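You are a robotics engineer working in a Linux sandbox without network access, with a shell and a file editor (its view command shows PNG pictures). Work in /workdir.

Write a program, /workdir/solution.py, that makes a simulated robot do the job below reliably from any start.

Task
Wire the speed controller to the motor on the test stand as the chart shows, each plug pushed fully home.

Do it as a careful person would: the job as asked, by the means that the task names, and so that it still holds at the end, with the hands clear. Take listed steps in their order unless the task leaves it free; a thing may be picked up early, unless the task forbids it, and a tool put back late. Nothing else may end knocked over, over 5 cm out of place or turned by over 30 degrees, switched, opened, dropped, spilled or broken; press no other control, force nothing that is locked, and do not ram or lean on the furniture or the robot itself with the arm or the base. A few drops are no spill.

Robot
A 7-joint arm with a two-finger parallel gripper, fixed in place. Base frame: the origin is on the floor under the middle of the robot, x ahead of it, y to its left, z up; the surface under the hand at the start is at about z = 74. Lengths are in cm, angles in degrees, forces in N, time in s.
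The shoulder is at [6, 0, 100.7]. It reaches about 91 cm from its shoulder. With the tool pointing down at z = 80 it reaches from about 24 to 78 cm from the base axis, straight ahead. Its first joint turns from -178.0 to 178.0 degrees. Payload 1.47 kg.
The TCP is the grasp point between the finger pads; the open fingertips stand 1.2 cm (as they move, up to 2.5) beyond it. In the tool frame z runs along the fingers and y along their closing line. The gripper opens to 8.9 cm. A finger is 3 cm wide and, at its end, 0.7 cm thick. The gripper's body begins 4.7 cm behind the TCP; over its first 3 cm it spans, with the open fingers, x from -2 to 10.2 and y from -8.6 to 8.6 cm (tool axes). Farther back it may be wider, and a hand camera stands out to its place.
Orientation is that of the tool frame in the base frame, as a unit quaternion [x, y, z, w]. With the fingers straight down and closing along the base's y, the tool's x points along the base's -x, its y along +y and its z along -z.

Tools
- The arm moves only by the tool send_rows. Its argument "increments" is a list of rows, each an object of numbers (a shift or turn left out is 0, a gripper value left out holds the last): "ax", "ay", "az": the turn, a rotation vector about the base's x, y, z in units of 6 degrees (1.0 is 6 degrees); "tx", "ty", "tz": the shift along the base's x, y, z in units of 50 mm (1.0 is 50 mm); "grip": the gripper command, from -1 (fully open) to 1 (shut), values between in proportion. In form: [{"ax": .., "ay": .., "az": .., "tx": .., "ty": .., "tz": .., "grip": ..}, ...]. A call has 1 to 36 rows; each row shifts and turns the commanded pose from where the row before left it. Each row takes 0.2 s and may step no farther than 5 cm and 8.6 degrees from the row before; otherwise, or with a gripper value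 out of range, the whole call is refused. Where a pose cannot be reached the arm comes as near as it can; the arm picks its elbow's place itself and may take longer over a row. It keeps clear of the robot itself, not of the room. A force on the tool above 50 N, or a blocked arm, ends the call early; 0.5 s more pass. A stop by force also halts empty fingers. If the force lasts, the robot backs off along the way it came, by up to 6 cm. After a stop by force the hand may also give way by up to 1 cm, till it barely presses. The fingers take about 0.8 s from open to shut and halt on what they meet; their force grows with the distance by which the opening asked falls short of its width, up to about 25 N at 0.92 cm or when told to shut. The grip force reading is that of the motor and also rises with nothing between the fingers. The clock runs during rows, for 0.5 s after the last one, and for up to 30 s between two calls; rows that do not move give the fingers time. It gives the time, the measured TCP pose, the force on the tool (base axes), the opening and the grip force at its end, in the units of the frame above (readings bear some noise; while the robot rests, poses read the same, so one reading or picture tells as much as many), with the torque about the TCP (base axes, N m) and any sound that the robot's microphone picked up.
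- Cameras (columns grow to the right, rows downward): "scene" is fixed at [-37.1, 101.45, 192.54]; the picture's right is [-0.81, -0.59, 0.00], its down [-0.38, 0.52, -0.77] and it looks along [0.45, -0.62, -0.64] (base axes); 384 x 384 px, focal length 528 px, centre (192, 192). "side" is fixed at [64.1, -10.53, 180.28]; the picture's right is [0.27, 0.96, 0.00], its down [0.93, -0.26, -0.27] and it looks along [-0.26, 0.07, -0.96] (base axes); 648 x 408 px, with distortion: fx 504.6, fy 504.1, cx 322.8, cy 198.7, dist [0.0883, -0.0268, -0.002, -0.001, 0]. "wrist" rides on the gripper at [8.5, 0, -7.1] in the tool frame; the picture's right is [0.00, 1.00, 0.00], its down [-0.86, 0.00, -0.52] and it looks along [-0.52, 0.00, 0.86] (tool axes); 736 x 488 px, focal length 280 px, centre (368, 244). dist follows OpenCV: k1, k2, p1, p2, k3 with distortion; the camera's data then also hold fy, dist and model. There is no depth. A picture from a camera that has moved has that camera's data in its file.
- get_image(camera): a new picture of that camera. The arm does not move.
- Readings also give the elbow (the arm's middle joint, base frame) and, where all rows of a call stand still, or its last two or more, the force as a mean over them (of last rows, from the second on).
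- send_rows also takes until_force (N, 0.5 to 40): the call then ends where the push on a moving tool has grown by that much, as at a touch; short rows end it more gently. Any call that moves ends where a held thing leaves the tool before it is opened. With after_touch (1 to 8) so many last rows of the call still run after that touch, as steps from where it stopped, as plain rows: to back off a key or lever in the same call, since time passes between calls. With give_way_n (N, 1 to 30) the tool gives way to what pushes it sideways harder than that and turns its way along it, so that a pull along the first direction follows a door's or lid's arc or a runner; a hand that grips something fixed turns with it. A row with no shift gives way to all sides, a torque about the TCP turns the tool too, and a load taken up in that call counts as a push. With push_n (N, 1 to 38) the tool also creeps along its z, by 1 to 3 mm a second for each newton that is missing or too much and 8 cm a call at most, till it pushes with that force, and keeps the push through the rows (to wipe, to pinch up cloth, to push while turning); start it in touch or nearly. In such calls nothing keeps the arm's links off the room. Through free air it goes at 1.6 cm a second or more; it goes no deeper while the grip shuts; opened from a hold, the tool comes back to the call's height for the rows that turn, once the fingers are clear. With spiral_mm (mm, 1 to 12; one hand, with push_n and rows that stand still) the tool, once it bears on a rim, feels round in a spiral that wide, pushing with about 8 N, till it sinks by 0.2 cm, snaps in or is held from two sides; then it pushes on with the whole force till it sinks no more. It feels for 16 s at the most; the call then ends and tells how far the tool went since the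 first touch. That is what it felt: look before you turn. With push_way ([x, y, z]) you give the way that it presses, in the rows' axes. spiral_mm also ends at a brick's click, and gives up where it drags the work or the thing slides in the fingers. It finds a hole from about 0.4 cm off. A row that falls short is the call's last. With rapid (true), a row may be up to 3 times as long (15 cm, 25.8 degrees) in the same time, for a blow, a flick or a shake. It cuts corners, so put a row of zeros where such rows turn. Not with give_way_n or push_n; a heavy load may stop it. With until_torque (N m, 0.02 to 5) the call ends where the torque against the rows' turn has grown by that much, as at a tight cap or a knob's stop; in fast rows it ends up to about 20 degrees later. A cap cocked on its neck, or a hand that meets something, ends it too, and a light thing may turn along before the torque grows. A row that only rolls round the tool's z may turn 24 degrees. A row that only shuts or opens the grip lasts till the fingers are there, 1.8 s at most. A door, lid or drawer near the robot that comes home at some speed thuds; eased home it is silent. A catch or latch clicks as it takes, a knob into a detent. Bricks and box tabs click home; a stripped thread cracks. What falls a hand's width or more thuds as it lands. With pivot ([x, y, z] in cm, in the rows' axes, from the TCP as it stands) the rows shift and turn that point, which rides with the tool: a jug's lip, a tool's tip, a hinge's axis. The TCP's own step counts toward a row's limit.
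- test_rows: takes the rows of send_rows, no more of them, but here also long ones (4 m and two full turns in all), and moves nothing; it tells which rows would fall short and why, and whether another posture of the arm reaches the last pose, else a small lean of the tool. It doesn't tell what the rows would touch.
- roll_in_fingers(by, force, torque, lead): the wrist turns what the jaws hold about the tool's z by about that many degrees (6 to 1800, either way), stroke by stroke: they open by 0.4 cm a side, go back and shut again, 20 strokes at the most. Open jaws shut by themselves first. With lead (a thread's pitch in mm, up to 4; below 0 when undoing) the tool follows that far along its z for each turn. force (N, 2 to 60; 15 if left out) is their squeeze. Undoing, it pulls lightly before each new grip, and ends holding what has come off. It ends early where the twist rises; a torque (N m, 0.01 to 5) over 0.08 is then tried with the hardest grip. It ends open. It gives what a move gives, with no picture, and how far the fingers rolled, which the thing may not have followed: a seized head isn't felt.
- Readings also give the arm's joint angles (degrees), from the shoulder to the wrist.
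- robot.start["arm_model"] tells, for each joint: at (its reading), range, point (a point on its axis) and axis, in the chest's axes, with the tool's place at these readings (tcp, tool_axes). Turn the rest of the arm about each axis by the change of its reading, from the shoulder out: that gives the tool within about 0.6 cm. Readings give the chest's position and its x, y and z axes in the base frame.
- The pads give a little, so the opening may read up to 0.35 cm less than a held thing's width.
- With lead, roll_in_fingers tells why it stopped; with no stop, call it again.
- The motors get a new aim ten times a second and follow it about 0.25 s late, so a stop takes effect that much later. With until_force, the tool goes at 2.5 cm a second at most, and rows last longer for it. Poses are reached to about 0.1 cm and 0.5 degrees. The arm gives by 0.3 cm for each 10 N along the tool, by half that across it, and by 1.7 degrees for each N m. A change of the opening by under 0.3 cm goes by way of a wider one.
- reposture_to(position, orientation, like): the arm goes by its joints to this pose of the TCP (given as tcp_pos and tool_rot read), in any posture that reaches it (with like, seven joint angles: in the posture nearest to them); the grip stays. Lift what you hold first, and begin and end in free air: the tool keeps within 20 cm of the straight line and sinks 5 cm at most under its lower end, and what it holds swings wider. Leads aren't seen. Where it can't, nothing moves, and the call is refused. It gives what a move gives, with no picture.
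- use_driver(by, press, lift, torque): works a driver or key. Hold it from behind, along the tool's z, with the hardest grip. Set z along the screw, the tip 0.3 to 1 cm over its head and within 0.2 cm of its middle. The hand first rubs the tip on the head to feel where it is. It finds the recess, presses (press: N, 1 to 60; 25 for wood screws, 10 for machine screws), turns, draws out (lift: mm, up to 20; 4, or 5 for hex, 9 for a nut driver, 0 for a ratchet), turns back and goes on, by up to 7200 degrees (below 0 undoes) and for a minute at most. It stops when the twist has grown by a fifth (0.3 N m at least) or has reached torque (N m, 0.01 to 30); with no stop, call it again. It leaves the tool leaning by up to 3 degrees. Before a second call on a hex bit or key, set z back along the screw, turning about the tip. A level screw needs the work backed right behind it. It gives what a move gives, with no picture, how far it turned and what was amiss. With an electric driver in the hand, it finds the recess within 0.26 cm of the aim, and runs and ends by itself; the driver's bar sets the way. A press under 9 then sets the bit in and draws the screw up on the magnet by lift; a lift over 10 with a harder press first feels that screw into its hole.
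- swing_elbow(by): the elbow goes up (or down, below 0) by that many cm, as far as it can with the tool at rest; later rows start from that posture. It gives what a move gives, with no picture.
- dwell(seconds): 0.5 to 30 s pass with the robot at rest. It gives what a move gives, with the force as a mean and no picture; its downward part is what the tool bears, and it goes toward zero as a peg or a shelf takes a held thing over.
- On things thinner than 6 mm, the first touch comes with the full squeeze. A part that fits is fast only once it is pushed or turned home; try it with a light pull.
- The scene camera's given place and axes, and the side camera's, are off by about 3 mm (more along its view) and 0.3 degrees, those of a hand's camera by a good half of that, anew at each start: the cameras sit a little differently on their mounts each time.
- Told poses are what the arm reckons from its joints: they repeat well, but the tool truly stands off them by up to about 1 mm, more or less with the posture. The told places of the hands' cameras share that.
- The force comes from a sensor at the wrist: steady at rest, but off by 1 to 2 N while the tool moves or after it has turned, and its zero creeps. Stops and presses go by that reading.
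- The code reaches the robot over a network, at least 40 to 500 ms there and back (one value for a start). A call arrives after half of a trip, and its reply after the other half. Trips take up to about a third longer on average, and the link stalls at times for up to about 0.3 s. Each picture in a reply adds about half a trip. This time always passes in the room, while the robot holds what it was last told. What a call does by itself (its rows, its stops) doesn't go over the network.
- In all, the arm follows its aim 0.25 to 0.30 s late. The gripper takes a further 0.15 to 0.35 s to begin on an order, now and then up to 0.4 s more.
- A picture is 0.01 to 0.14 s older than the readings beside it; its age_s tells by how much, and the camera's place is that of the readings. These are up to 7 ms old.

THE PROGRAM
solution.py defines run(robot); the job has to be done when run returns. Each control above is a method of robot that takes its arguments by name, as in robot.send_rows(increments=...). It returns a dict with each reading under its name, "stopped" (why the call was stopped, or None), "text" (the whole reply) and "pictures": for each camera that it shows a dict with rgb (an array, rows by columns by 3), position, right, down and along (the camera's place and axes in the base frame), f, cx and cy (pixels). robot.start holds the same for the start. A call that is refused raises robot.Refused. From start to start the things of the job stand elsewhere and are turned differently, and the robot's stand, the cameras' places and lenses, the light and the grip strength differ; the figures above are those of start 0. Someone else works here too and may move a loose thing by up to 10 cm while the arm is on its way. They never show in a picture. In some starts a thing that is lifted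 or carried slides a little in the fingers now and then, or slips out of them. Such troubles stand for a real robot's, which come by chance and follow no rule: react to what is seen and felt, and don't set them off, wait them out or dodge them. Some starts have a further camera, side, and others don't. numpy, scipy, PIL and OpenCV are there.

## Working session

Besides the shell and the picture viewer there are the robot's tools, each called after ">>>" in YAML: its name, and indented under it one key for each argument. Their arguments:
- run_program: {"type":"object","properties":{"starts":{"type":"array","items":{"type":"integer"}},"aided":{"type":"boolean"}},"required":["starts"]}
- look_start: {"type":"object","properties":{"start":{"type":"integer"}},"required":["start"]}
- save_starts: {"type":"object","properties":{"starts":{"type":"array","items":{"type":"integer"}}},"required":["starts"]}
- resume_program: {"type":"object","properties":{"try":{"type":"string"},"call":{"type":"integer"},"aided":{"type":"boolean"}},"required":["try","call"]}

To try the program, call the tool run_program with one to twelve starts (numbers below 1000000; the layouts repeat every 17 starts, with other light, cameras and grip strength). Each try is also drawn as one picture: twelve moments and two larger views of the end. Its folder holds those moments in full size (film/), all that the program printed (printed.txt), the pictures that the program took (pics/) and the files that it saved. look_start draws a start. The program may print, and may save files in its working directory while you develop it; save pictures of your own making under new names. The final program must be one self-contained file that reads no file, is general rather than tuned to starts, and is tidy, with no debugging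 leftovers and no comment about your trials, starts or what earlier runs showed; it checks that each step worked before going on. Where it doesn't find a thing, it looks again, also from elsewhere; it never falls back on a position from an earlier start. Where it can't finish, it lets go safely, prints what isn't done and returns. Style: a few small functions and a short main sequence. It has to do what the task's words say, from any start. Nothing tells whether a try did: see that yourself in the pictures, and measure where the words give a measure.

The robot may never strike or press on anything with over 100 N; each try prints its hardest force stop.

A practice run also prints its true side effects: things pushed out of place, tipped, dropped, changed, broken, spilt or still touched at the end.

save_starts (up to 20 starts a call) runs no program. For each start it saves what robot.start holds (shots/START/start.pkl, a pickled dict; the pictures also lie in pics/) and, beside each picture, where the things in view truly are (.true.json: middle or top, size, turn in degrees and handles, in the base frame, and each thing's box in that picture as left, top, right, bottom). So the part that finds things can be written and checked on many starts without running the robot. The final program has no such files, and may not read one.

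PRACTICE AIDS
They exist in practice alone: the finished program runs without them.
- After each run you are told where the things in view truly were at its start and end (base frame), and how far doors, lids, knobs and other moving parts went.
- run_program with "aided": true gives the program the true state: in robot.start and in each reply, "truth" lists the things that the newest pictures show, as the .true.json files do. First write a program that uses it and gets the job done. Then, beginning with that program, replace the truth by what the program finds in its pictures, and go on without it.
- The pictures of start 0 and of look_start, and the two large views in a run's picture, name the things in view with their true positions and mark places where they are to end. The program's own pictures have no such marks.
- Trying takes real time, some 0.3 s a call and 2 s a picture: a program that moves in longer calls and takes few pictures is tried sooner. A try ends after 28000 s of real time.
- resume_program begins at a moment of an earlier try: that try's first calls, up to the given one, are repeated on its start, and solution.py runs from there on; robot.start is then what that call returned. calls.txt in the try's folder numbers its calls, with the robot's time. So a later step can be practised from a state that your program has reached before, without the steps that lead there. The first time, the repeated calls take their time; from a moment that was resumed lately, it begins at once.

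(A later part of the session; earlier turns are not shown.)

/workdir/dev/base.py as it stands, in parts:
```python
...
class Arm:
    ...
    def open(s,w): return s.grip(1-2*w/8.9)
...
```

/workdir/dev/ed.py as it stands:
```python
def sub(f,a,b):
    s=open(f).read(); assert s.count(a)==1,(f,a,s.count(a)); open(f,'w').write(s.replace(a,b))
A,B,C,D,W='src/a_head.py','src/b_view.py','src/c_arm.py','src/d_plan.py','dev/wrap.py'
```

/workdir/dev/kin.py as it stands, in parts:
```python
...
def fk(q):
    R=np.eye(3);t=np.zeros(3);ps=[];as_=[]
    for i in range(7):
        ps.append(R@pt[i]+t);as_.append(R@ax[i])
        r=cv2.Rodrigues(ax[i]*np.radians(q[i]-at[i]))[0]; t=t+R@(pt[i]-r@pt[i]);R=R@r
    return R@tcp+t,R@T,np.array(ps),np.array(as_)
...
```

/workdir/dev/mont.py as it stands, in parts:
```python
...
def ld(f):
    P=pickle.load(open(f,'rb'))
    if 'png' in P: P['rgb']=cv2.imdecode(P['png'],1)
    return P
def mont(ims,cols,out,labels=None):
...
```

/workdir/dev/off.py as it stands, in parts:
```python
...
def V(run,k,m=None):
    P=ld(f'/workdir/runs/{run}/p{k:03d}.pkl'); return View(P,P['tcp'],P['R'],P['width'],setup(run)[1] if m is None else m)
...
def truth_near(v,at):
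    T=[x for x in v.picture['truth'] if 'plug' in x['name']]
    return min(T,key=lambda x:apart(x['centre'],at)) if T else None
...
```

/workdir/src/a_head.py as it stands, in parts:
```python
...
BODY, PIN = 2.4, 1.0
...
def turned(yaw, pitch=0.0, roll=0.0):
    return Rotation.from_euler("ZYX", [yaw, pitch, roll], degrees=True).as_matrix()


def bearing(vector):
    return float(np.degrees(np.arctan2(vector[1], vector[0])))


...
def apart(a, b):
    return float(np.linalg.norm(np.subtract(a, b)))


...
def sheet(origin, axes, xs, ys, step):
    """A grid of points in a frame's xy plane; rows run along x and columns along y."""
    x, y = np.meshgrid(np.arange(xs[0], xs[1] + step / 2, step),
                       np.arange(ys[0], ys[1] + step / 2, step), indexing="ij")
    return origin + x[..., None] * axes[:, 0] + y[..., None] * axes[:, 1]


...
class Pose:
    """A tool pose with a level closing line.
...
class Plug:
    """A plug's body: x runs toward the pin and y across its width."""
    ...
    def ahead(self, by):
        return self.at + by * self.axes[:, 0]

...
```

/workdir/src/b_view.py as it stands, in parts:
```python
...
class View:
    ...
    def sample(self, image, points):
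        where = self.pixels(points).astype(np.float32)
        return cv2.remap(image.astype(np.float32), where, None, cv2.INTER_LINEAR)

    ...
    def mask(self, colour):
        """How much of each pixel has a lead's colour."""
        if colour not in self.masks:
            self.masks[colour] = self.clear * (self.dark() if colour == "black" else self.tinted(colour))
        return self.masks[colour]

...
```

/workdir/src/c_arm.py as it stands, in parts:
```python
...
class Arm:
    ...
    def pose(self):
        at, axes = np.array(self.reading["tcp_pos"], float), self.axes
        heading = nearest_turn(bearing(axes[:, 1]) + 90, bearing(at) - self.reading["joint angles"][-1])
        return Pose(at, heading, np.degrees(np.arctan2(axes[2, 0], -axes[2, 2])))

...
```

>>> run_program:
  starts: [0,1,12,15]
  aided: true

```text
start 0: the program ran to its end; ended at 1207 s after 651 calls; force stops 0; side effects: none; picture: runs/007_start0/film.png
truly, at the start (base frame, cm): motor lead middle [41.4, -27.1, 74.3]; bullet plug middle [29.6, -24.8, 74.5], turned -91.0 degrees; bullet plug middle [29.5, -29.0, 74.5], turned -91.0 degrees; motor lead middle [43.6, 29.4, 74.3]; bullet plug middle [33.1, 35.5, 74.5], turned -112.0 degrees; bullet plug middle [31.9, 31.4, 74.5], turned -112.0 degrees; motor lead middle [54.1, -36.4, 74.3]; bullet plug middle [43.2, -41.4, 74.5], turned -55.0 degrees; bullet plug middle [45.6, -44.8, 74.5], turned -55.0 degrees; sensor lead middle [44.3, 19.8, 74.3]; sensor plug middle [32.6, 18.6, 74.5], turned -74.0 degrees; sensor plug middle [33.5, 14.5, 74.5], turned -72.0 degrees
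truly, at the end (base frame, cm): motor lead middle [39.1, 0.6, 76.8]; bullet plug middle [40.2, 14.2, 74.7], turned 93.0 degrees; bullet plug middle [46.1, -12.3, 77.8], turned 106.0 degrees; motor lead middle [44.9, -5.5, 79.9]; bullet plug middle [46.1, 8.6, 77.7], turned 74.0 degrees; bullet plug middle [46.1, -15.6, 77.7], turned -106.0 degrees; motor lead middle [42.1, -6.7, 84.9]; bullet plug middle [46.1, -18.9, 77.7], turned 14.0 degrees; bullet plug middle [46.1, 5.4, 77.7], turned 15.0 degrees; sensor lead middle [36.6, -11.8, 74.3]; sensor plug middle [34.2, 0.2, 74.5], turned -154.0 degrees; sensor plug middle [26.9, -3.8, 74.5], turned -138.0 degrees; wiring chart middle [71.3, -15.7, 87.3], turned -90.0 degrees
6 seated
pics 96 setbacks 7

start 1: the program ran to its end; ended at 1234 s after 635 calls; force stops 1, the hardest at 50 N; side effects: none; picture: runs/007_start1/film.png
truly, at the start (base frame, cm): motor lead middle [43.3, -17.8, 76.9]; bullet plug middle [32.3, -17.3, 74.5], turned -81.0 degrees; bullet plug middle [33.0, -21.5, 74.6], turned -81.0 degrees; motor lead middle [50.7, 34.0, 74.3]; bullet plug middle [41.7, 41.8, 74.5], turned -121.0 degrees; bullet plug middle [39.6, 38.2, 74.5], turned -121.0 degrees; motor lead middle [47.0, -35.8, 74.3]; bullet plug middle [35.1, -35.7, 74.5], turned -80.0 degrees; bullet plug middle [35.8, -39.8, 74.5], turned -80.0 degrees; sensor lead middle [53.7, 18.9, 74.3]; sensor plug middle [43.9, 25.7, 74.5], turned -114.0 degrees; sensor plug middle [42.2, 21.9, 74.5], turned -114.0 degrees; wiring chart middle [65.0, -11.3, 87.3], turned -89.0 degrees
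truly, at the end (base frame, cm): motor lead middle [32.7, 4.2, 74.7]; bullet plug middle [29.8, -6.7, 74.8], turned -22.0 degrees; bullet plug middle [27.2, -3.8, 74.6], turned -27.0 degrees; motor lead middle [42.2, 14.3, 77.3]; bullet plug middle [27.1, 13.3, 74.8], turned -80.0 degrees; bullet plug middle [41.1, 8.6, 77.7], turned -106.0 degrees; motor lead middle [38.7, 8.0, 77.5]; bullet plug middle [41.1, 5.4, 77.8], turned -75.0 degrees; bullet plug middle [29.5, -3.8, 74.7], turned 146.0 degrees; sensor lead middle [31.6, -7.9, 74.3]; sensor plug middle [34.5, 4.5, 74.5], turned -171.0 degrees; sensor plug middle [23.5, 2.3, 74.5], turned -161.0 degrees; wiring chart middle [65.0, -11.3, 87.3], turned -89.0 degrees
2 seated
pics 99 setbacks 16

start 12: the program ran to its end; ended at 1755 s after 832 calls; force stops 0; side effects: rig blue lead esc on the floor; rig blue lead motor on the floor; rig yellow lead esc on the floor; rig yellow lead motor on the floor; picture: runs/007_start12/film.png
truly, at the start (base frame, cm): motor lead middle [58.4, -30.1, 74.3]; bullet plug middle [46.4, -28.2, 74.5], turned -82.0 degrees; bullet plug middle [47.0, -32.3, 74.5], turned -82.0 degrees; motor lead middle [66.2, 43.4, 74.3]; bullet plug middle [55.3, 38.3, 74.5], turned -55.0 degrees; bullet plug middle [57.8, 34.9, 74.5], turned -55.0 degrees; motor lead middle [66.9, -47.1, 74.3]; bullet plug middle [55.9, -42.4, 74.5], turned -103.0 degrees; bullet plug middle [55.0, -46.5, 74.5], turned -103.0 degrees; sensor lead middle [72.9, 14.1, 74.3]; sensor plug middle [63.2, 21.0, 74.5], turned -115.0 degrees; sensor plug middle [61.3, 17.2, 74.5], turned -115.0 degrees
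truly, at the end (base frame, cm): motor lead middle [31.5, 3.2, 0.6]; bullet plug middle [44.0, -1.1, 0.5], turned 105.0 degrees; bullet plug middle [36.2, 7.4, 0.6], turned -105.0 degrees; motor lead middle [27.0, -26.1, 0.3]; bullet plug middle [35.1, -13.9, 0.5], turned 108.0 degrees; motor lead middle [47.0, 3.1, 76.3]; bullet plug middle [35.8, 3.5, 61.9], turned -21.0 degrees; bullet plug middle [61.1, 0.4, 77.7], turned -165.0 degrees; sensor lead middle [50.9, -4.4, 74.5]; sensor plug middle [40.2, -1.4, 74.5], turned -104.0 degrees; sensor plug middle [40.1, 1.0, 74.5], turned -118.0 degrees; wiring chart middle [91.3, -10.2, 87.3], turned -82.0 degrees
1 seated
pics 153 setbacks 14

start 15: the program ran to its end; ended at 1939 s after 908 calls; force stops 0; side effects: none; picture: runs/007_start15/film.png
truly, at the start (base frame, cm): motor lead middle [58.0, -42.4, 74.3]; bullet plug middle [47.7, -36.4, 74.5], turned -87.0 degrees; bullet plug middle [48.0, -40.6, 74.5], turned -87.0 degrees; motor lead middle [55.3, 21.5, 74.3]; bullet plug middle [43.4, 22.4, 74.5], turned -84.0 degrees; bullet plug middle [43.8, 18.3, 74.5], turned -84.0 degrees; motor lead middle [52.1, -58.9, 74.3]; bullet plug middle [40.6, -55.4, 74.5], turned -97.0 degrees; bullet plug middle [40.1, -59.6, 74.5], turned -97.0 degrees; sensor lead middle [65.5, 16.1, 74.3]; sensor plug middle [53.6, 14.9, 74.5], turned -74.0 degrees; sensor plug middle [54.8, 10.9, 74.5], turned -74.0 degrees
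truly, at the end (base frame, cm): motor lead middle [59.1, -16.3, 85.5]; bullet plug middle [56.1, -3.1, 77.7], turned -75.0 degrees; bullet plug middle [56.1, -27.3, 77.8], turned -72.0 degrees; motor lead middle [38.6, -17.9, 75.0]; bullet plug middle [50.8, -16.9, 74.7], turned -97.0 degrees; bullet plug middle [36.2, -9.0, 74.7], turned -123.0 degrees; motor lead middle [55.6, -22.4, 79.9]; bullet plug middle [56.1, -33.9, 77.8], turned -14.0 degrees; bullet plug middle [56.1, -9.6, 77.7], turned 106.0 degrees; sensor lead middle [45.0, -21.2, 76.4]; sensor plug middle [39.5, -9.3, 74.5], turned -143.0 degrees; sensor plug middle [31.8, -25.6, 73.4], turned -90.0 degrees; wiring chart middle [83.4, -15.9, 87.3], turned -94.0 degrees
4 seated
pics 137 setbacks 12
```

```bash
cd /workdir; cat > dev/lg.sh <<'E'
#!/bin/bash
# usage: lg.sh run [from_call to_call]
awk -v a=${2:-0} -v b=${3:-99999} '{n=substr($1,3)+0; if(n>=a&&n<=b)print}' /workdir/runs/$1/log.txt | grep -v "SETBACK\|] peek\|room 1.0" | sed -E "s/ t[0-9]+\]//; s/^\[//; s/Plug\(colour=//g; s/roll=0(.0)?, //g; s/stopped in row [0-9]+: //; s/the commanded pose.*//; s/[()']//g; s/at=\[[^]]*\]//; s/ +/ /g; s/\[ /[/g; s/,//g; s/(yaw|pitch|match|at)=//g" | cut -c1-${W:-130} | awk '{k=$1; if(k==p){$1="";$2="";printf ";%s",substr($0,2)}else{printf "\n%s",$0}; p=k}'; echo
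E
dev/lg.sh 007_start0 30 330
```

```text
c31 p8 leads {black: 18.12 blue: -21.26 yellow: 38.72 orange: -40.99}; ===== black [motor sensor controller sensor]
c34 p9 guesses [[-12.11 18.12] 198 0.87 [-12.86 22.16] 196 0.85 [-10.55 18.52] 201 0.50]
c41 p11 examined black  197.92 -0.07 0.86 [-12.16 18.13 0.5 ]
c42 p11 reach 197.92 0
c52 p12 in hand 0.72 0.83 0.81 1.66; pick 16 8
c57 p14 regrip [-17.87 -0.76 0.5 ] 165.07
c64 p14 raised the black plug is not in the fingers
c66 p14 ===== black [motor sensor controller sensor]
c71 p15 guesses [[-11.85 2.86] 118 0.85 [-18.93 -0.82] 136 0.83]
c78 p17 examined black  135.13 1.58 0.82 [-18.93 -0.78 0.53]
c79 p17 reach 135.13 55
c86 p17 first width 1.66
c90 p17 stroked [0.04 -0.05 -0.02] [-0.1 -1.3 4.1] 1.66
c93 p18 in hand 1.33 -0.02 0.70 1.66
c98 p18 raised the black plug is not in the fingers
c100 p18 ===== blue [motor A controller A]
c105 p19 guesses [[-15.99 -21.34] 180 0.87 [-16.04 -25.55] 180 0.86]
c112 p21 examined blue  179.54 1.16 0.88 [-16.09 -21.35 0.57]
c113 p21 reach -180.45 55
c120 p21 first width 1.11
c124 p21 stroked [0.02 -0.01 0.01] [1.5 -0.3 5.1] 1.07
c127 p22 in hand 1.28 1.11 0.97 1.07; pick 33 -6
c132 p24 heading -164.92
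c135 p25 in hand 1.11 1.13 0.94 1.07
c139 p25 rim [0.02 0.01 0. ]
c140 p25 pushed controller A [-0.07 0.04 -0.98] True
c142 p25 ===== blue [motor A]; pick 1
c147 p26 guesses [[-8.17 6.99] 245 0.83 [-3.79 16.6 ] 247 0.64]
c154 p28 examined blue  245.14 2.44 0.86 [-8.13 7.08 0.6 ]; room 0.96
c155 p28 reach -114.85 0
c165 p29 in hand 0.70 0.83 0.92 1.11
c166 p29 regrip [-17.87 10.66 0.55] -164.92
c173 p29 first width 1.11
c177 p29 stroked [0.05 0.01 0.06] [0.8 -0.6 5.3] 1.11
c180 p30 in hand 1.29 0.94 0.96 1.07
c185 p30 first width 1.11
c189 p30 stroked [0.02 -0.01 -0.01] [1.0 0.9 5.4] 1.11
c192 p31 in hand 1.28 1.20 0.85 1.11
c193 p31 heading -164.92
c196 p32 in hand 1.20 1.20 0.82 1.07
c200 p32 rim [-0.05 0.02 -0.07]
c201 p32 pushed motor A [0.02 0.03 -0.98] True
c203 p32 ===== yellow [motor B controller B]
c208 p33 guesses [[-13.52 34.65] 157 0.69 [-12.39 38.71] 157 0.68]
c215 p35 examined yellow  157.71 -0.14 0.82 [-13.65 34.76 0.55]
c216 p35 reach 157.71 55
c223 p35 first width 1.07
c227 p35 stroked [0.03 0.04 -0.02] [1.1 -0.6 4.9] 1.11
c230 p36 in hand 1.26 1.09 0.95 1.07
c235 p36 first width 1.11
c239 p36 stroked [0.03 -0.05 -0.02] [0.9 1.8 5.2] 1.11
c242 p37 in hand 1.29 1.29 0.93 1.07; pick 33 -6
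c247 p39 heading 165.07
c250 p40 in hand 1.29 1.32 0.75 1.07
c254 p40 rim [-0.04 0.04 -0.15]
c255 p40 pushed motor B [0.04 0. -0.88] True
c257 p40 ===== yellow [controller B]; pick 1
c262 p41 guesses [[-8.62 -1.3 ] 97 0.82]
c269 p43 examined yellow  96.83 5.58 0.82 [-8.57 -1.27 0.67]; room 0.90
c270 p43 reach 96.83 0
c276 p43 raised the fingers came down on something
c278 p43 ===== yellow [controller B]; pick 1
c283 p44 guesses [[-7.06 -1.25] 108 0.78 [4.31 -17.74] 46 0.50]
c290 p46 examined yellow  108.31 -1.87 0.82 [-7.06 -1.19 0.59]; room 0.93
c291 p46 reach 108.31 0
c300 p47 in hand 0.73 0.86 0.92 1.11
c301 p47 regrip [-17.87 -7.36 0.55] 165.07
c308 p47 first width 1.07
c312 p47 stroked [0.02 -0. -0.02] [1.3 -1.5 4.5] 1.11
c315 p48 in hand 1.30 0.53 0.97 1.11
c320 p48 first width 1.11
c324 p48 stroked [0.02 0.02 0.07] [0.4 0.4 4.0] 1.11
c327 p49 in hand 1.28 1.20 0.88 1.11
c328 p49 heading 165.07
```

```bash
cd /workdir && cat > dev/mv.sh <<'E'
#!/bin/bash
awk -v a=$2 -v b=$3 '{n=substr($1,2)+0; if(n>=a&&n<=b)print}' /workdir/runs/$1/moves.txt | grep -v " dwell \|every row" | sed -E "s/send_rows//; s/\{\} //; s/[,']//g; s/ t[0-9.]+//; s/ +/ /g; ${Q:-s/ q\[[^]]*\]//}" | cut -c1-${W:-150}
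E
chmod +x dev/mv.sh; dev/mv.sh 007_start0 52 66; dev/mv.sh 007_start0 78 99; r=runs/007_start0; python3 - <<'E'
import sys; sys.path.insert(0,'dev')
from mont import *
def im(k):
    i=ld(f'runs/007_start0/p{k:03d}.pkl')['rgb']; i=(255*(i/255)**.7).astype('u1')
    return cv2.resize(i[70:250,70:310],(400,300),interpolation=cv2.INTER_CUBIC) if i.shape[0]==384 else i[90:390,168:568]
ks=[12,13,14,15,17,18,23,24,26,38,39,41]
mont([im(k) for k in ks],4,'v/m.png',ks)
E
```

```text
c52 pic 12 [([32.6 18.6 74.5] -74.0 90) ([33.5 14.5 74.5] -72.0 90)]
c53 6 {until_force: 8} [33.91 14.63 94.09] F[-0.2 -0.3 -0.5] w1.66 
c54 pic 13 [([30.4 19.2 74.9] -102.0 81) ([32.5 14.6 92.3] -92.0 114)]
c55 12 {until_force: 8} [30.03 -17.09 90.06] F[-0.2 0.1 -0.3] w1.7 
c56 pic 14 [([29.2 -15.9 88.2] -144.0 115)]
c58 11 {until_force: 8} [28.4 -4.36 78.2] F[0.0 0.2 0.2] w1.66 
c59 21 {until_force: 3} [28.44 -4.37 76.75] F[0.1 0.2 0.3] w1.66 stopped in row 15: the force on the tool changed by as much as was asked; the command
c60 2 [28.44 -4.37 76.75] F[0.3 0.2 0.0] w2.0 
c61 14 [30.14 -4.82 77.19] F[0.1 -0.7 -0.3] w2.0 
c63 1 [30.16 -4.84 77.19] F[-0.5 -0.5 -0.4] w2.0 
c64 2 [30.16 -4.82 77.18] F[-0.1 -0.7 -0.6] w0.0 
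c65 2 [30.16 -4.82 77.18] F[-0.1 -0.8 -0.6] w1.0 
c66 4 [30.15 -4.77 83.15] F[0.3 -0.7 -0.7] w1.0 
c78 pic 17 [([34.0 -0.2 74.5] -153.0 90) ([26.7 -4.0 74.5] -135.0 90)]
c80 3 [28.58 -5.75 85.16] F[-0.2 -0.2 0.0] w8.88 
c81 2 [28.6 -5.75 85.17] F[-0.2 -0.5 -0.1] w3.15 
c82 5 [28.57 -5.65 78.93] F[0.2 -0.4 0.1] w3.15 
c84 1 [28.6 -5.78 79.05] F[-0.2 -0.6 -0.2] w3.15 
c85 16 {until_force: 3} [28.57 -5.75 77.31] F[0.0 -0.2 -0.1] w3.15 
c86 2 [28.57 -5.73 77.21] F[-0.2 -0.1 0.1] w1.66 
c87 2 [28.57 -5.73 77.21] F[-0.1 -0.1 0.0] w1.66 
c88 4 [28.59 -5.78 76.93] F[-0.3 -0.1 4.8] w1.66 
c90 1 [28.62 -5.78 76.72] F[-0.1 -1.3 4.1] w1.66 
c91 2 [28.62 -5.76 76.72] F[0.0 -0.7 4.2] w1.66 
c93 pic 18 [([26.8 -3.9 74.5] -135.0 90)]
c94 2 [28.63 -5.77 76.73] F[-0.1 0.0 -0.1] w2.18 
c95 3 [29.54 -6.58 77.0] F[-0.2 0.1 0.0] w2.18 
c97 1 [29.49 -6.72 77.22] F[0.0 0.1 -0.2] w2.18 
c98 2 [29.49 -6.72 77.22] F[-0.2 -0.2 -0.1] w0.18 
c99 2 [29.49 -6.72 77.22] F[-0.2 0.0 -0.2] w1.18 
```

View /workdir/v/m.png

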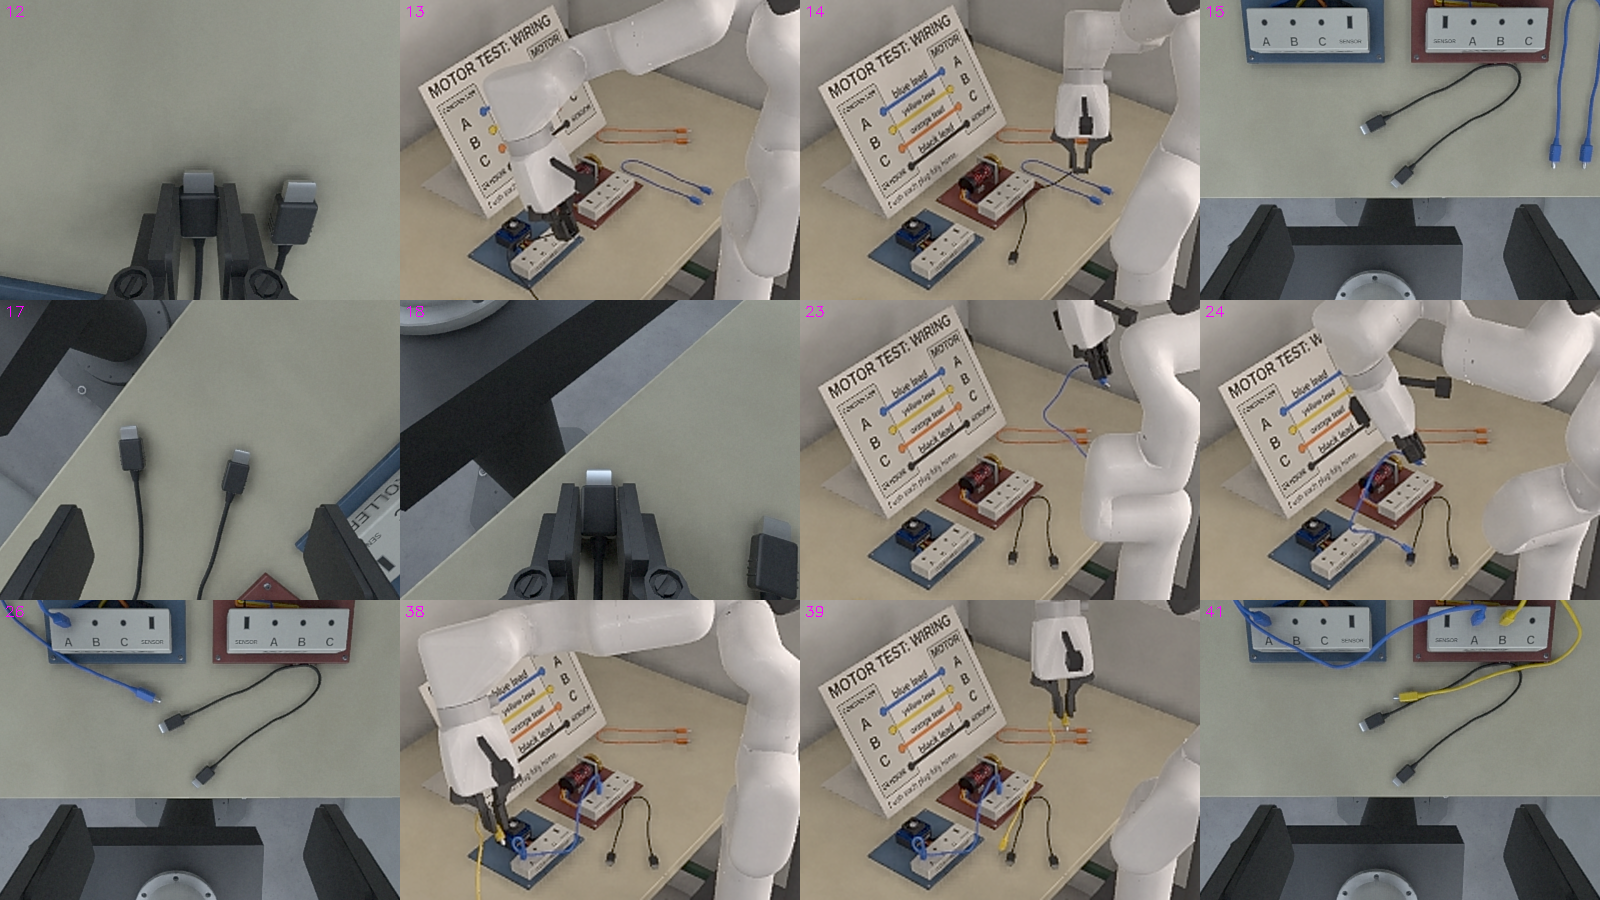

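```bash
cd /workdir && cat > dev/land.py <<'E'
import re,glob,sys,numpy as np
Y={('controller','A'):15.45,('controller','B'):12.15,('controller','C'):8.85,('controller','sensor'):5.55,('motor','sensor'):-5.55,('motor','A'):-8.85,('motor','B'):-12.15,('motor','C'):-15.45}
out=[]
for r in sorted(glob.glob(f'runs/{sys.argv[1]}*')):
    pk=None;st=0;rg=0
    for l in open(r+'/log.txt'):
        m=re.match(r'\[c(\d+) p(\d+) t\d+\] (.*)',l)
        if not m: continue
        s=m[3]
        if s.startswith('pick ('): pk=s[5:]; st=1; rg=0
        if s.startswith('regrip'): rg=1
        if s.startswith('raised') and st==1: st=0
        if st==1 and s.startswith('pushed') and 'True' in s: ya=Y[eval(s[7:s.index(')')+1])]; st=2
        if st==2 and s.startswith('====='): col=s.split()[1]
        if st==2 and s.startswith('guesses'):
            g=[float(x) for x in re.findall(r'-?\d+\.?\d*',s)]; st=3
            if not g: out.append(f'{pk} {r[14:]} p{m[2]} {col} none'); st=0; continue
            sg=-np.sign(ya); txt=f'{pk} {r[14:]} p{m[2]} {col} rg{rg} x={g[0]:.0f} dy={(g[1]-ya)*sg:.0f} yaw={(g[2]*sg)%360:.0f} m={g[3]}'
        if st==3 and s.startswith('examined'): txt+=' pitch='+re.search(r'pitch=(\S+),',s)[1]+' roll='+re.search(r'roll=(\S+),',s)[1]
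        if st==3 and s.startswith(('reach','=====','raised')): out.append(txt+' '+s[:20]); st=0
print('\n'.join(sorted(out)))
E
python3 dev/land.py 007; for r in 1 12 15; do echo $r; grep raised runs/007_start$r/log.txt | cut -c1-95 | sed 's/ t[0-9]*\] raised//' | tr '\n' ' '; grep HEARD runs/007_start$r/log.txt; done; dev/lg.sh 007_start12 100 330 | grep -v "first w\|stroked"
```

```text
(10, 12) 0 p66 orange rg0 x=-11 dy=14 yaw=265 m=0.84 pitch=46.51 roll=0.0 pitch=-48.70 roll=0.0 pitch=23.17 roll=0.0 reach -142.12 0
(10, 12) 1 p49 orange rg0 x=-9 dy=9 yaw=111 m=0.86 pitch=4.68 roll=0.0 reach -111.28 0
(10, 12) 12 p120 orange none
(10, 12) 12 p144 orange none
(16, 8) 0 p90 orange rg0 x=-13 dy=-4 yaw=248 m=0.75 pitch=-4.45 roll=0.0 reach -106.00 55
(16, 8) 12 p102 orange none
(16, 8) 12 p128 orange none
(16, 8) 12 p94 orange none
(24, 1) 1 p71 yellow rg0 x=-9 dy=6 yaw=151 m=0.7 pitch=21.85 roll=0.0 reach 204.83 0
(24, 1) 12 p110 orange none
(24, 1) 15 p126 orange rg0 x=-8 dy=1 yaw=270 m=0.81 pitch=-2.36 roll=0.0 reach -89.16 0
(24, 1) 15 p27 blue rg1 x=-14 dy=26 yaw=125 m=0.79 pitch=19.02 roll=0.0 reach -123.63 0
(24, 1) 15 p52 yellow rg0 x=-9 dy=11 yaw=88 m=0.85 pitch=20.60 roll=0.0 reach 87.84 0
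(33, -6) 0 p26 blue rg0 x=-8 dy=8 yaw=115 m=0.83 pitch=2.44 roll=0.0 reach -114.85 0
(33, -6) 0 p41 yellow rg0 x=-9 dy=11 yaw=97 m=0.82 pitch=5.58 roll=0.0 reach 96.83 0
(33, -6) 12 p136 orange none
1
[c25 p6 the robot refused a move (it found no way there; nothing moved) [c64 p14 the black plug is not in the fingers [c98 p18 the black plug is not in the fingers [c144 p26 the blue plug is not in the fingers [c178 p35 no blue plug was found that can be taken [c212 p41 stopped in row 13: the force on the tool changed by as much as was asked [c308 p53 stopped in row 1: the force on the tool passed its limit at 50 N (the re [c345 p59 the yellow plug is not in the fingers [c462 p75 the yellow plug is not in the fingers [c471 p76 the arm fell short [c472 p76 the arm fell short [c473 p76 the arm fell short [c474 p76 the arm fell short [c479 p77 the arm fell short [c480 p77 the arm fell short [c481 p77 stopped in row 1: the arm was blocked (arm near the robot's body); the c [c498 p80 the fingers came down on something [c519 p83 the fingers came down on something [c540 p86 the fingers came down on something [c561 p89 the fingers came down on something [c594 p93 the yellow plug is not in the fingers [c627 p97 the yellow plug is not in the fingers [c397 p66 t808] HEARD ['heard: pop']
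12
[c65 p14 the black plug is not in the fingers [c99 p18 the black plug is not in the fingers [c136 p24 the blue plug is not in the fingers [c165 p31 no blue plug was found that can be taken [c200 p37 the orange plug is not in the fingers [c214 p40 no orange plug was found that can be taken [c250 p46 the yellow plug is not in the fingers [c269 p50 no yellow plug was found that can be taken [c302 p56 the black plug is not in the fingers [c336 p60 the black plug is not in the fingers [c354 p64 no yellow plug was found that can be taken [c369 p68 no yellow plug was found that can be taken [c482 p82 the blue plug does not sit well in the fingers [c484 p82 the arm fell short [c500 p86 no blue plug was found that can be taken [c254 p46 t561] HEARD ['heard: thud, thud']
[c485 p82 t998] HEARD ['heard: thud, thud']
[c562 p97 t1152] HEARD ['heard: pop']
[c602 p105 t1241] HEARD ['heard: pop']
[c651 p115 t1350] HEARD ['heard: pop']
[c690 p123 t1436] HEARD ['heard: pop']
[c730 p131 t1522] HEARD ['heard: pop']
[c769 p139 t1616] HEARD ['heard: pop']
[c809 p147 t1704] HEARD ['heard: pop']
15
[c66 p14 the black plug is not in the fingers [c101 p18 the black plug is not in the fingers [c187 p30 the blue plug is not in the fingers [c335 p54 the yellow plug is not in the fingers [c357 p57 the yellow plug is not in the fingers [c484 p72 the orange plug does not sit well in the fingers [c507 p77 no orange plug was found that can be taken [c539 p81 the black plug is not in the fingers [c573 p85 the black plug is not in the fingers [c728 p110 the yellow plug is not in the fingers [c774 p118 the yellow plug is not in the fingers [c850 p129 the orange plug is not in the fingers [c596 p88 t1236] HEARD ['heard: pop']
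[c635 p95 t1330] HEARD ['heard: pop']
[c674 p102 t1425] HEARD ['heard: pop']
[c701 p106 t1489] HEARD ['heard: pop']

c101 p18 ===== blue [motor A controller A]
c106 p19 guesses [[-13.61 -23.74] 188 0.85 [-14.17 -19.58] 187 0.83]
c113 p21 examined blue  187.59 0.46 0.86 [-14.25 -19.59 0.56]
c114 p21 reach -172.40 0
c124 p22 in hand 0.68 0.80 0.90 1.07; pick 33 -6
c129 p24 regrip [-17.87 10.66 0.55] -164.95
c136 p24 raised the blue plug is not in the fingers
c138 p24 ===== blue [motor A controller A]
c144 p25 guesses [[-12.67 -6.51] 260 0.76 [-9.35 4.31] 234 0.57 [-8.79 5.11] 63 0.56]
c151 p27 examined blue  256.42 36.92 0.60 [-12.6 -6.53 1.57]; room 0.91
c157 p29 examined blue  241.91 -4.77 0.40 [-9.22 3.85 1.39]
c165 p31 examined blue  239.49 4.78 0.41 [-8.81 4.56 0.63]; raised no blue plug was found that can be taken
c166 p31 ===== orange [motor C controller C]
c170 p32 guesses [[-5.67 -38.07] 167 0.84 [-4.7 -34. ] 167 0.84]
c177 p34 examined orange  166.21 1.19 0.83 [-4.73 -34.04 0.57]
c178 p34 reach -193.78 0
c188 p35 in hand 0.72 0.81 0.58 1.12; pick 33 -6
c193 p37 regrip [-17.87 4.06 0.55] -164.95
c200 p37 raised the orange plug is not in the fingers
c202 p37 ===== orange [motor C controller C]
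c207 p38 guesses [[-11.86 -10.63] 258 0.75]
c214 p40 examined orange  257.54 7.31 0.79 [-11.97 -10.87 0.78]; room 0.86; raised no orange plug was found that can be taken
c215 p40 ===== yellow [motor B controller B]
c219 p41 guesses [[-2.87 43.66] 215 0.80 [-5.29 47.08] 215 0.80]
c226 p43 examined yellow  215.51 -1.42 0.81 [-2.89 43.6 0.58]
c228 p43 reach -144.48 0
c238 p44 in hand 0.73 0.82 0.91 1.12; pick 10 12
c243 p46 regrip [-17.87 -16.94 0.55] -164.95
c250 p46 raised the yellow plug is not in the fingers
c252 p46 ===== yellow [motor B controller B]
c254 p46 HEARD [heard: thud thud]
c258 p47 guesses []
c262 p48 guesses []
c265 p49 guesses []
c269 p50 guesses []; raised no yellow plug was found that can be taken
c270 p50 ===== black [motor sensor controller sensor]
c273 p51 guesses [[-17.76 1.94] 140 0.80 [-19.98 -0.78] 494 0.72 [-10.72 -11.23] 305 0.53]
c280 p53 examined black  494.58 0.50 0.69 [-20.13 -0.72 0.51]; room 0.52
c281 p53 reach 134.58 0
c290 p54 in hand 0.68 0.80 0.73 1.73; pick 33 -6
c295 p56 regrip [-17.87 10.34 0.5 ] 165.04
c302 p56 raised the black plug is not in the fingers
c304 p56 ===== black [motor sensor controller sensor]
c309 p57 guesses [[-18.58 10.82] 144 0.86 [-19.85 7.23] 170 0.83 [-2.24 0.79] 48 0.50]
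c316 p59 examined black  171.41 1.79 0.84 [-20.02 7.28 0.54]
c317 p59 reach 171.41 55
```

```bash
cd /workdir && Q='s/x/x/' W=130 dev/mv.sh 007_start1 300 311; echo; Q='s/x/x/' W=130 dev/mv.sh 007_start1 464 482; echo; W=130 dev/mv.sh 007_start1 208 216;  echo; W=130 dev/mv.sh 007_start1 392 399; python3 - <<'E'
import sys; sys.path.insert(0,'dev')
from kin import *
np.set_printoptions(precision=1,suppress=True)
for j4 in (0,20,40,60,150,160,170,181):
    p,R,ps,ax_=fk([0,0,0,j4,0,20,0]); w=ps[5]-ax_[5]*((ps[5]-p)@ax_[5]); print(j4,np.linalg.norm(w-[6,0,100.7]).round(1),(w-p)@R)
E
```

```text
c300 2 [29.48 -6.35 76.76] F[0.1 -0.6 -0.8] w1.51 q[-15 22 25 139 -36 77 174] 
c301 4 [30.42 -5.24 76.83] F[0.2 -0.7 -0.6] w1.51 q[-14 24 25 137 -36 78 175] 
c303 1 [30.44 -5.34 77.15] F[-0.2 -0.1 -0.6] w1.51 q[-14 23 25 136 -35 79 174] 
c304 2 [30.47 -5.31 77.14] F[0.0 -0.6 -0.3] w1.11 q[-14 23 25 136 -35 79 174] 
c305 2 [30.46 -5.31 77.14] F[-0.2 -0.6 -0.1] w1.11 q[-14 23 25 136 -35 79 174] 
c306 4 [30.56 -5.37 76.78] F[-0.6 -0.1 1.7] w1.11 q[-14 24 25 136 -36 78 175] 
c308 1 [30.64 -5.15 76.68] F[-1.8 -4.8 8.3] w1.07 q[-14 23 25 137 -36 78 174] stopped in row 1: the force on the tool passed its l
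c309 2 [30.54 -5.14 76.76] F[0.3 -0.4 -0.7] w2.08 q[-14 24 25 136 -35 78 174] 
c310 4 [30.48 -5.12 82.76] F[-0.1 -0.4 -0.8] w2.08 q[-14 12 27 138 -30 84 168] 
c311 9 [30.61 -5.17 102.5] F[-0.6 0.2 -0.5] w2.08 q[-14 -46 2 145 1 81 122] 

c464 4 [26.36 12.58 83.09] F[-0.3 -0.4 -0.1] w1.01 q[115 -48 -104 136 -13 81 -130] 
c465 9 [27.95 13.42 102.5] F[-0.8 -0.2 -0.3] w1.01 q[76 -54 -29 143 -23 87 -107] 
c466 24 [26.55 1.88 102.51] F[-1.0 0.9 0.4] w1.01 q[10 -80 -1 163 -4 78 10] 
c467 2 [26.54 1.88 102.5] F[-1.0 0.7 0.8] w8.88 q[10 -80 -1 162 -4 78 10] 
c469 pic 76 [([27.2 -3.8 74.6] -27.0 91) ([29.2 -3.6 74.7] 142.0 87) ([23.5 2.3 74.5] -161.0 87)]
c470 17 [30.78 3.55 101.0] F[-0.8 0.3 0.6] w8.88 q[51 -56 -29 146 -24 86 -75] 
c471 6 [20.54 1.4 87.89] F[-0.4 0.2 1.0] w8.88 q[31 -87 -36 177 -30 88 -81] 
c472 4 [20.53 1.43 90.34] F[-0.7 -0.3 0.1] w8.88 q[34 -86 -32 173 -26 91 -80] 
c473 4 [20.5 1.3 92.72] F[-0.8 0.1 0.3] w8.88 q[-17 -76 9 170 14 89 -126] 
c474 16 [21.33 1.45 93.94] F[-0.9 0.4 0.3] w8.88 q[-20 -74 9 168 16 89 -114] 
c475 reposture_to 0 [26.52 2.04 102.54] F[-1.0 0.7 0.8] w8.88 q[8 -80 1 162 -2 78 8] 
c477 pic 77 [([27.2 -3.8 74.6] -27.0 91) ([29.2 -3.6 74.7] 142.0 87) ([23.5 2.3 74.5] -161.0 87)]
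c478 17 [30.8 3.49 100.95] F[-0.5 0.5 0.5] w8.88 q[48 -54 -27 146 -22 85 -78] 
c479 6 [20.4 1.31 87.85] F[-0.7 0.0 0.1] w8.88 q[28 -87 -35 178 -28 88 -84] 
c480 4 [20.43 1.33 90.26] F[-1.1 0.1 0.1] w8.88 q[31 -85 -31 174 -24 90 -83] 
c481 4 [20.44 1.36 90.27] F[-0.1 0.3 1.4] w8.88 q[20 -80 -22 174 -15 86 -94] stopped in row 1: the arm was blocked (arm near the r
c482 16 [26.47 -3.49 102.39] F[-1.2 0.6 0.5] w8.88 q[-23 -79 4 162 11 78 -22] 

c208 test "would fall short: row 4 5 6 (row 4: the arm would meet the robots body; short by 2.3 cm and 10.0 degrees; another postu
c209 test "would fall short: row 4 5 (row 4: the arm would meet the robots body; short by 0.6 cm and 2.0 degrees; another posture 
c210 test "would fall short: row 5 6 7 (row 5: the arm would meet the robots body; short by 1.4 cm and 11.0 degrees; another postu
c212 13 {until_force: 8} [28.02 -7.81 78.3] F[-0.3 0.6 1.7] w1.07 stopped in row 13: the force on the tool changed by as much as w
c213 6 {until_force: 8} [25.03 -7.8 79.96] F[-0.4 0.0 -0.2] w1.07 
c214 30 {until_force: 2} [25.09 -7.75 77.07] F[-0.3 -0.6 2.0] w1.07 stopped in row 27: the force on the tool changed by as much as
c215 2 [25.09 -7.75 77.07] F[-0.2 0.3 0.1] w2.12 
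c216 4 [25.09 -7.73 83.06] F[0.3 -0.2 0.0] w2.12 

c392 2 [30.6 9.93 101.01] F[0.5 0.1 0.3] w2.31 
c393 17 [38.88 9.34 80.21] F[0.0 0.0 0.2] w2.31 
c395 1 [38.88 9.31 80.16] F[0.3 0.1 0.3] w2.31 
c396 2 [38.89 9.29 80.17] F[0.4 -0.5 0.5] w1.07 
c397 13 [38.88 9.32 82.62] F[0.3 -0.2 0.1] w1.07 [heard: pop] 
c398 9 [30.59 9.99 91.34] F[0.3 0.4 0.5] w1.07 
0 63.6 [ -7.6  -0.  -24.7]
20 64.9 [ -7.6  -0.  -24.7]
40 64.2 [ -7.6  -0.  -24.7]
60 61.5 [ -7.6  -0.  -24.7]
150 29.3 [ -7.6  -0.  -24.7]
160 24.2 [ -7.6  -0.  -24.7]
170 19.1 [ -7.6  -0.  -24.7]
181 13.4 [ -7.6  -0.  -24.7]
```

```bash
cd /workdir && cat >> src/b_view.py <<'E'
def slide_of(plug, view):
    """How far a held plug's body reaches past where it is expected to end, or None if that is unclear."""
    step, axes = 0.025, turned(plug.yaw, plug.pitch)
    points = sheet(plug.ahead(BODY / 2) + plug.height / 2 * axes[:, 2], axes, (-2.5, 2.0), (-0.3, 0.3), step)
    image = -np.log(view.value + 8) if plug.colour == "black" else view.mask(plug.colour)
    profile = view.sample(image, points).mean(axis=1)
    drops = np.correlate(profile, np.r_[np.full(40, 1 / 40), np.full(20, -1 / 20)])
    return drops.argmax() * step - 1.5 if drops.max() > 0.4 else None


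E
python3 - <<'E'
exec(open('dev/off.py').read())
import os
ims=[];lab=[];res=[]
for r in sorted(glob.glob('runs/00[567]*')):
    r=r[5:]
    for l in open(f'runs/{r}/log.txt'):
        if '=====' in l: col=l.split()[4]
        m=re.match(r'\[c\d+ p(\d+) t\d+\] in hand (\S+)',l)
        if m and float(m[2])>.9 and (col=='black' or r<'006_start13'):
            v=V(r,int(m[1])); P=v.picture; t=truth_near(v,P['tcp'])
            if t is None: continue
            R=P['R']; pose=Pose(P['tcp'],bearing(R[:,1])+90,np.degrees(np.arctan2(R[2,0],-R[2,2])))
            p=Plug(col,np.array(t['centre']),pose.heading,90-t['tilt']); p=replace(p,at=p.ahead(-.5))
            if apart(p.at,pose.at)>5: continue
            s=slide_of(p,v); res.append((col[:3],None if s is None else round(s,2)))
            if col=='black': ims.append((255*(P['rgb'][190:330,308:428]/255)**.7).astype('u1')); lab.append(res[-1][1])
for c in ('bla','blu','yel','ora'): print(c,[b for a,b in res if a==c])
mont(ims,12,'v/m.png',lab)
E
```

```text
Traceback (most recent call last):
  File "<stdin>", line 9, in <module>
ValueError: could not convert string to float: '[0.63'
```

```bash
cd /workdir && cat > dev/inhand.py <<'E'
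exec(open('dev/off.py').read())
ims=[];lab=[];res=[]
for r in sorted(glob.glob(f'runs/{sys.argv[1]}*')):
    r=r[5:]
    for l in open(f'runs/{r}/log.txt'):
        if '=====' in l: col=l.split()[4]
        m=re.match(r'\[c\d+ p(\d+) t\d+\] in hand (\S+)',l)
        if m and (m[2][0]=='[' or float(m[2])>.9) and (col=='black' or r>'006_start5'):
            v=V(r,int(m[1])); P=v.picture; t=truth_near(v,P['tcp'])
            if t is None: continue
            R=P['R']; pose=Pose(P['tcp'],bearing(R[:,1])+90,np.degrees(np.arctan2(R[2,0],-R[2,2])))
            p=Plug(col,np.array(t['centre']),pose.heading,90-t['tilt']); p=replace(p,at=p.ahead(-.5))
            if apart(p.at,pose.at)>5: continue
            s=slide_of(p,v); res.append((col[:3],None if s is None else int(round(s*100))))
            if col=='black': ims.append((255*(P['rgb'][190:330,308:428]/255)**.7).astype('u1')); lab.append(res[-1][1])
for c in ('bla','blu','yel','ora'): print(c,*[b for a,b in res if a==c])
mont(ims[:24],12,'v/m.png',lab)
E
python3 dev/inhand.py '00[567]'
```

```text
bla -5 -10 -2 5 5 8 10 8 20 8 -7 -10 -5 -7
blu -2 -150 -7 -5 -5 0 -112 -5 -5 0 0 3 -2 -5 -10 -7 -2 -2 0 -5 -120 -15 -7 -15 None -12 None -10
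yel -10 -5 -10 -5 -2 3 -7 3 -12 -7 0 -5 -17 -12 -10 -15 -15 -12 -12 -10 -5 -2 -12 -15 -15 -15 -12 -15 -2 -12 -10 -15 0 -25
ora -2 -7 -2 -5 -10 -2 -5 3 -7 5 -10 -5 -12 None -12 -15 -17 -148 None -15 -2 None -7 -5 -7 -2 -5 -10 -7 -2 -7 -10 -2 -5 -5 -7 -7 -7 -5 -7 -20 -22 -32 -27 -35 -30 -47 -12 -15 -17 -17 -17
```

```bash
cd /workdir && python3 - <<'E'
exec(open('dev/ed.py').read())
sub(B,'''    image = -np.log(view.value + 8) if plug.colour == "black" else view.mask(plug.colour)
    profile = view.sample(image, points).mean(axis=1)
''','''    profile = -np.log(view.sample(view.rgb.min(axis=2), points).mean(axis=1) + 8)
''')
sub(B,'drops.max() > 0.4','drops.max() > 0.25')
sub('dev/inhand.py',"if col=='black': ims","if s is None or abs(s)>.22: ims")
E
python3 dev/inhand.py '00[567]'
```

```text
bla -5 -10 -2 5 5 8 10 10 20 3 -7 -10 -5 -7
blu -5 3 -7 -7 -2 -2 3 -7 -5 -2 0 0 -7 -5 -15 -10 -7 -7 -2 -10 -10 -17 -10 -17 12 -17 None -12
yel -10 -5 -5 -2 -2 0 -7 3 -10 -10 -2 -5 -15 -10 -12 -15 -12 -12 -12 -10 -7 -2 -15 -15 -15 -17 -15 -12 -7 -12 -12 -12 -2 -27
ora -5 -10 -5 -7 -5 -5 -5 0 -7 3 -10 -5 -15 -10 -10 -15 -15 0 -7 -15 -5 73 -7 8 -12 -2 -7 -10 -7 -2 -7 -10 -2 -5 -7 -10 -10 -7 -7 -7 -15 -20 -32 -30 -27 -32 -50 -12 -15 -17 -20 153
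```

View /workdir/v/m.png

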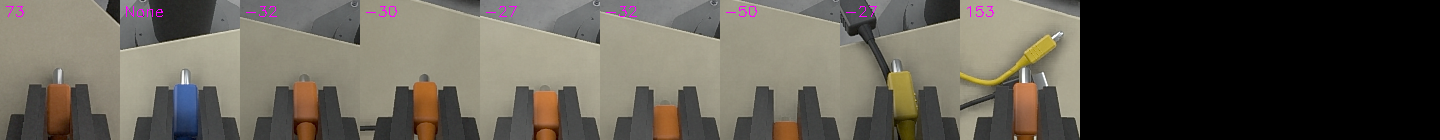

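```bash
cd /workdir && python3 - <<'E'
exec(open('dev/ed.py').read())
sub(B,'''    profile = -np.log(view.sample(view.rgb.min(axis=2), points).mean(axis=1) + 8)
''','''    profile = view.sample(view.mask(plug.colour), points).max(axis=1)
''')
sub(B,'(-2.5, 2.0), (-0.3, 0.3), step)','(-2.5, 2.0), (-half, half), step)')
sub(B,'''    step, axes = 0.025, turned(plug.yaw, plug.pitch)
''','''    step, half, axes = 0.025, 0.3 if plug.colour == "black" else 0.6, turned(plug.yaw, plug.pitch)
''')
E
python3 dev/inhand.py '00[567]'; dev/lg.sh 007_start12 520 700 | grep "in hand\|pushed"
```

```text
bla -5 -10 3 5 8 -135 -112 -110 -40 -132 -150 -10 -10 -12
blu -2 5 -5 -2 -2 3 5 -2 -2 0 3 3 -2 -2 -10 -5 0 3 3 3 -12 -12 -5 -12 None -15 None -7
yel -10 -2 -7 -2 0 5 0 3 -7 -5 5 -2 -15 -12 -10 -12 -10 -10 -7 -5 -2 0 -7 -12 -10 -15 -10 -12 -2 -10 -5 -12 3 -20
ora 5 -7 5 -2 -7 -2 0 5 -5 8 -5 -2 -12 -10 -10 -12 -12 0 -7 -10 -5 None -5 3 -7 -2 -5 -7 -5 0 -5 -7 -2 -2 -2 -7 -5 -5 -2 -5 -10 -15 -30 -25 -32 -27 -47 -10 -10 -12 -12 -7
c526 p90 in hand 1.21 1.09 0.35 1.07; pick 16 8
c534 p93 in hand 1.21 1.03 0.70 1.12
c539 p93 pushed controller C [0.02 -0.01 -0.87] True
c565 p98 in hand 1.03 1.12 0.69 1.12; pick 16 8
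c573 p101 in hand 1.12 1.22 0.78 1.07
c578 p101 pushed controller C [-0.09 -0.01 -0.97] True
c605 p106 in hand 1.22 1.17 0.75 1.12; pick 24 1
c613 p109 in hand 1.17 1.15 0.74 1.07
c618 p109 pushed controller C [-0.09 -0.04 -0.84] True
c654 p116 in hand 1.15 1.24 0.68 1.07; pick 10 12
c662 p119 in hand 1.24 1.21 0.72 1.07
c667 p119 pushed controller C [0.08 0. -0.82] True
c693 p124 in hand 1.21 1.40 0.71 1.12; pick 16 8
```

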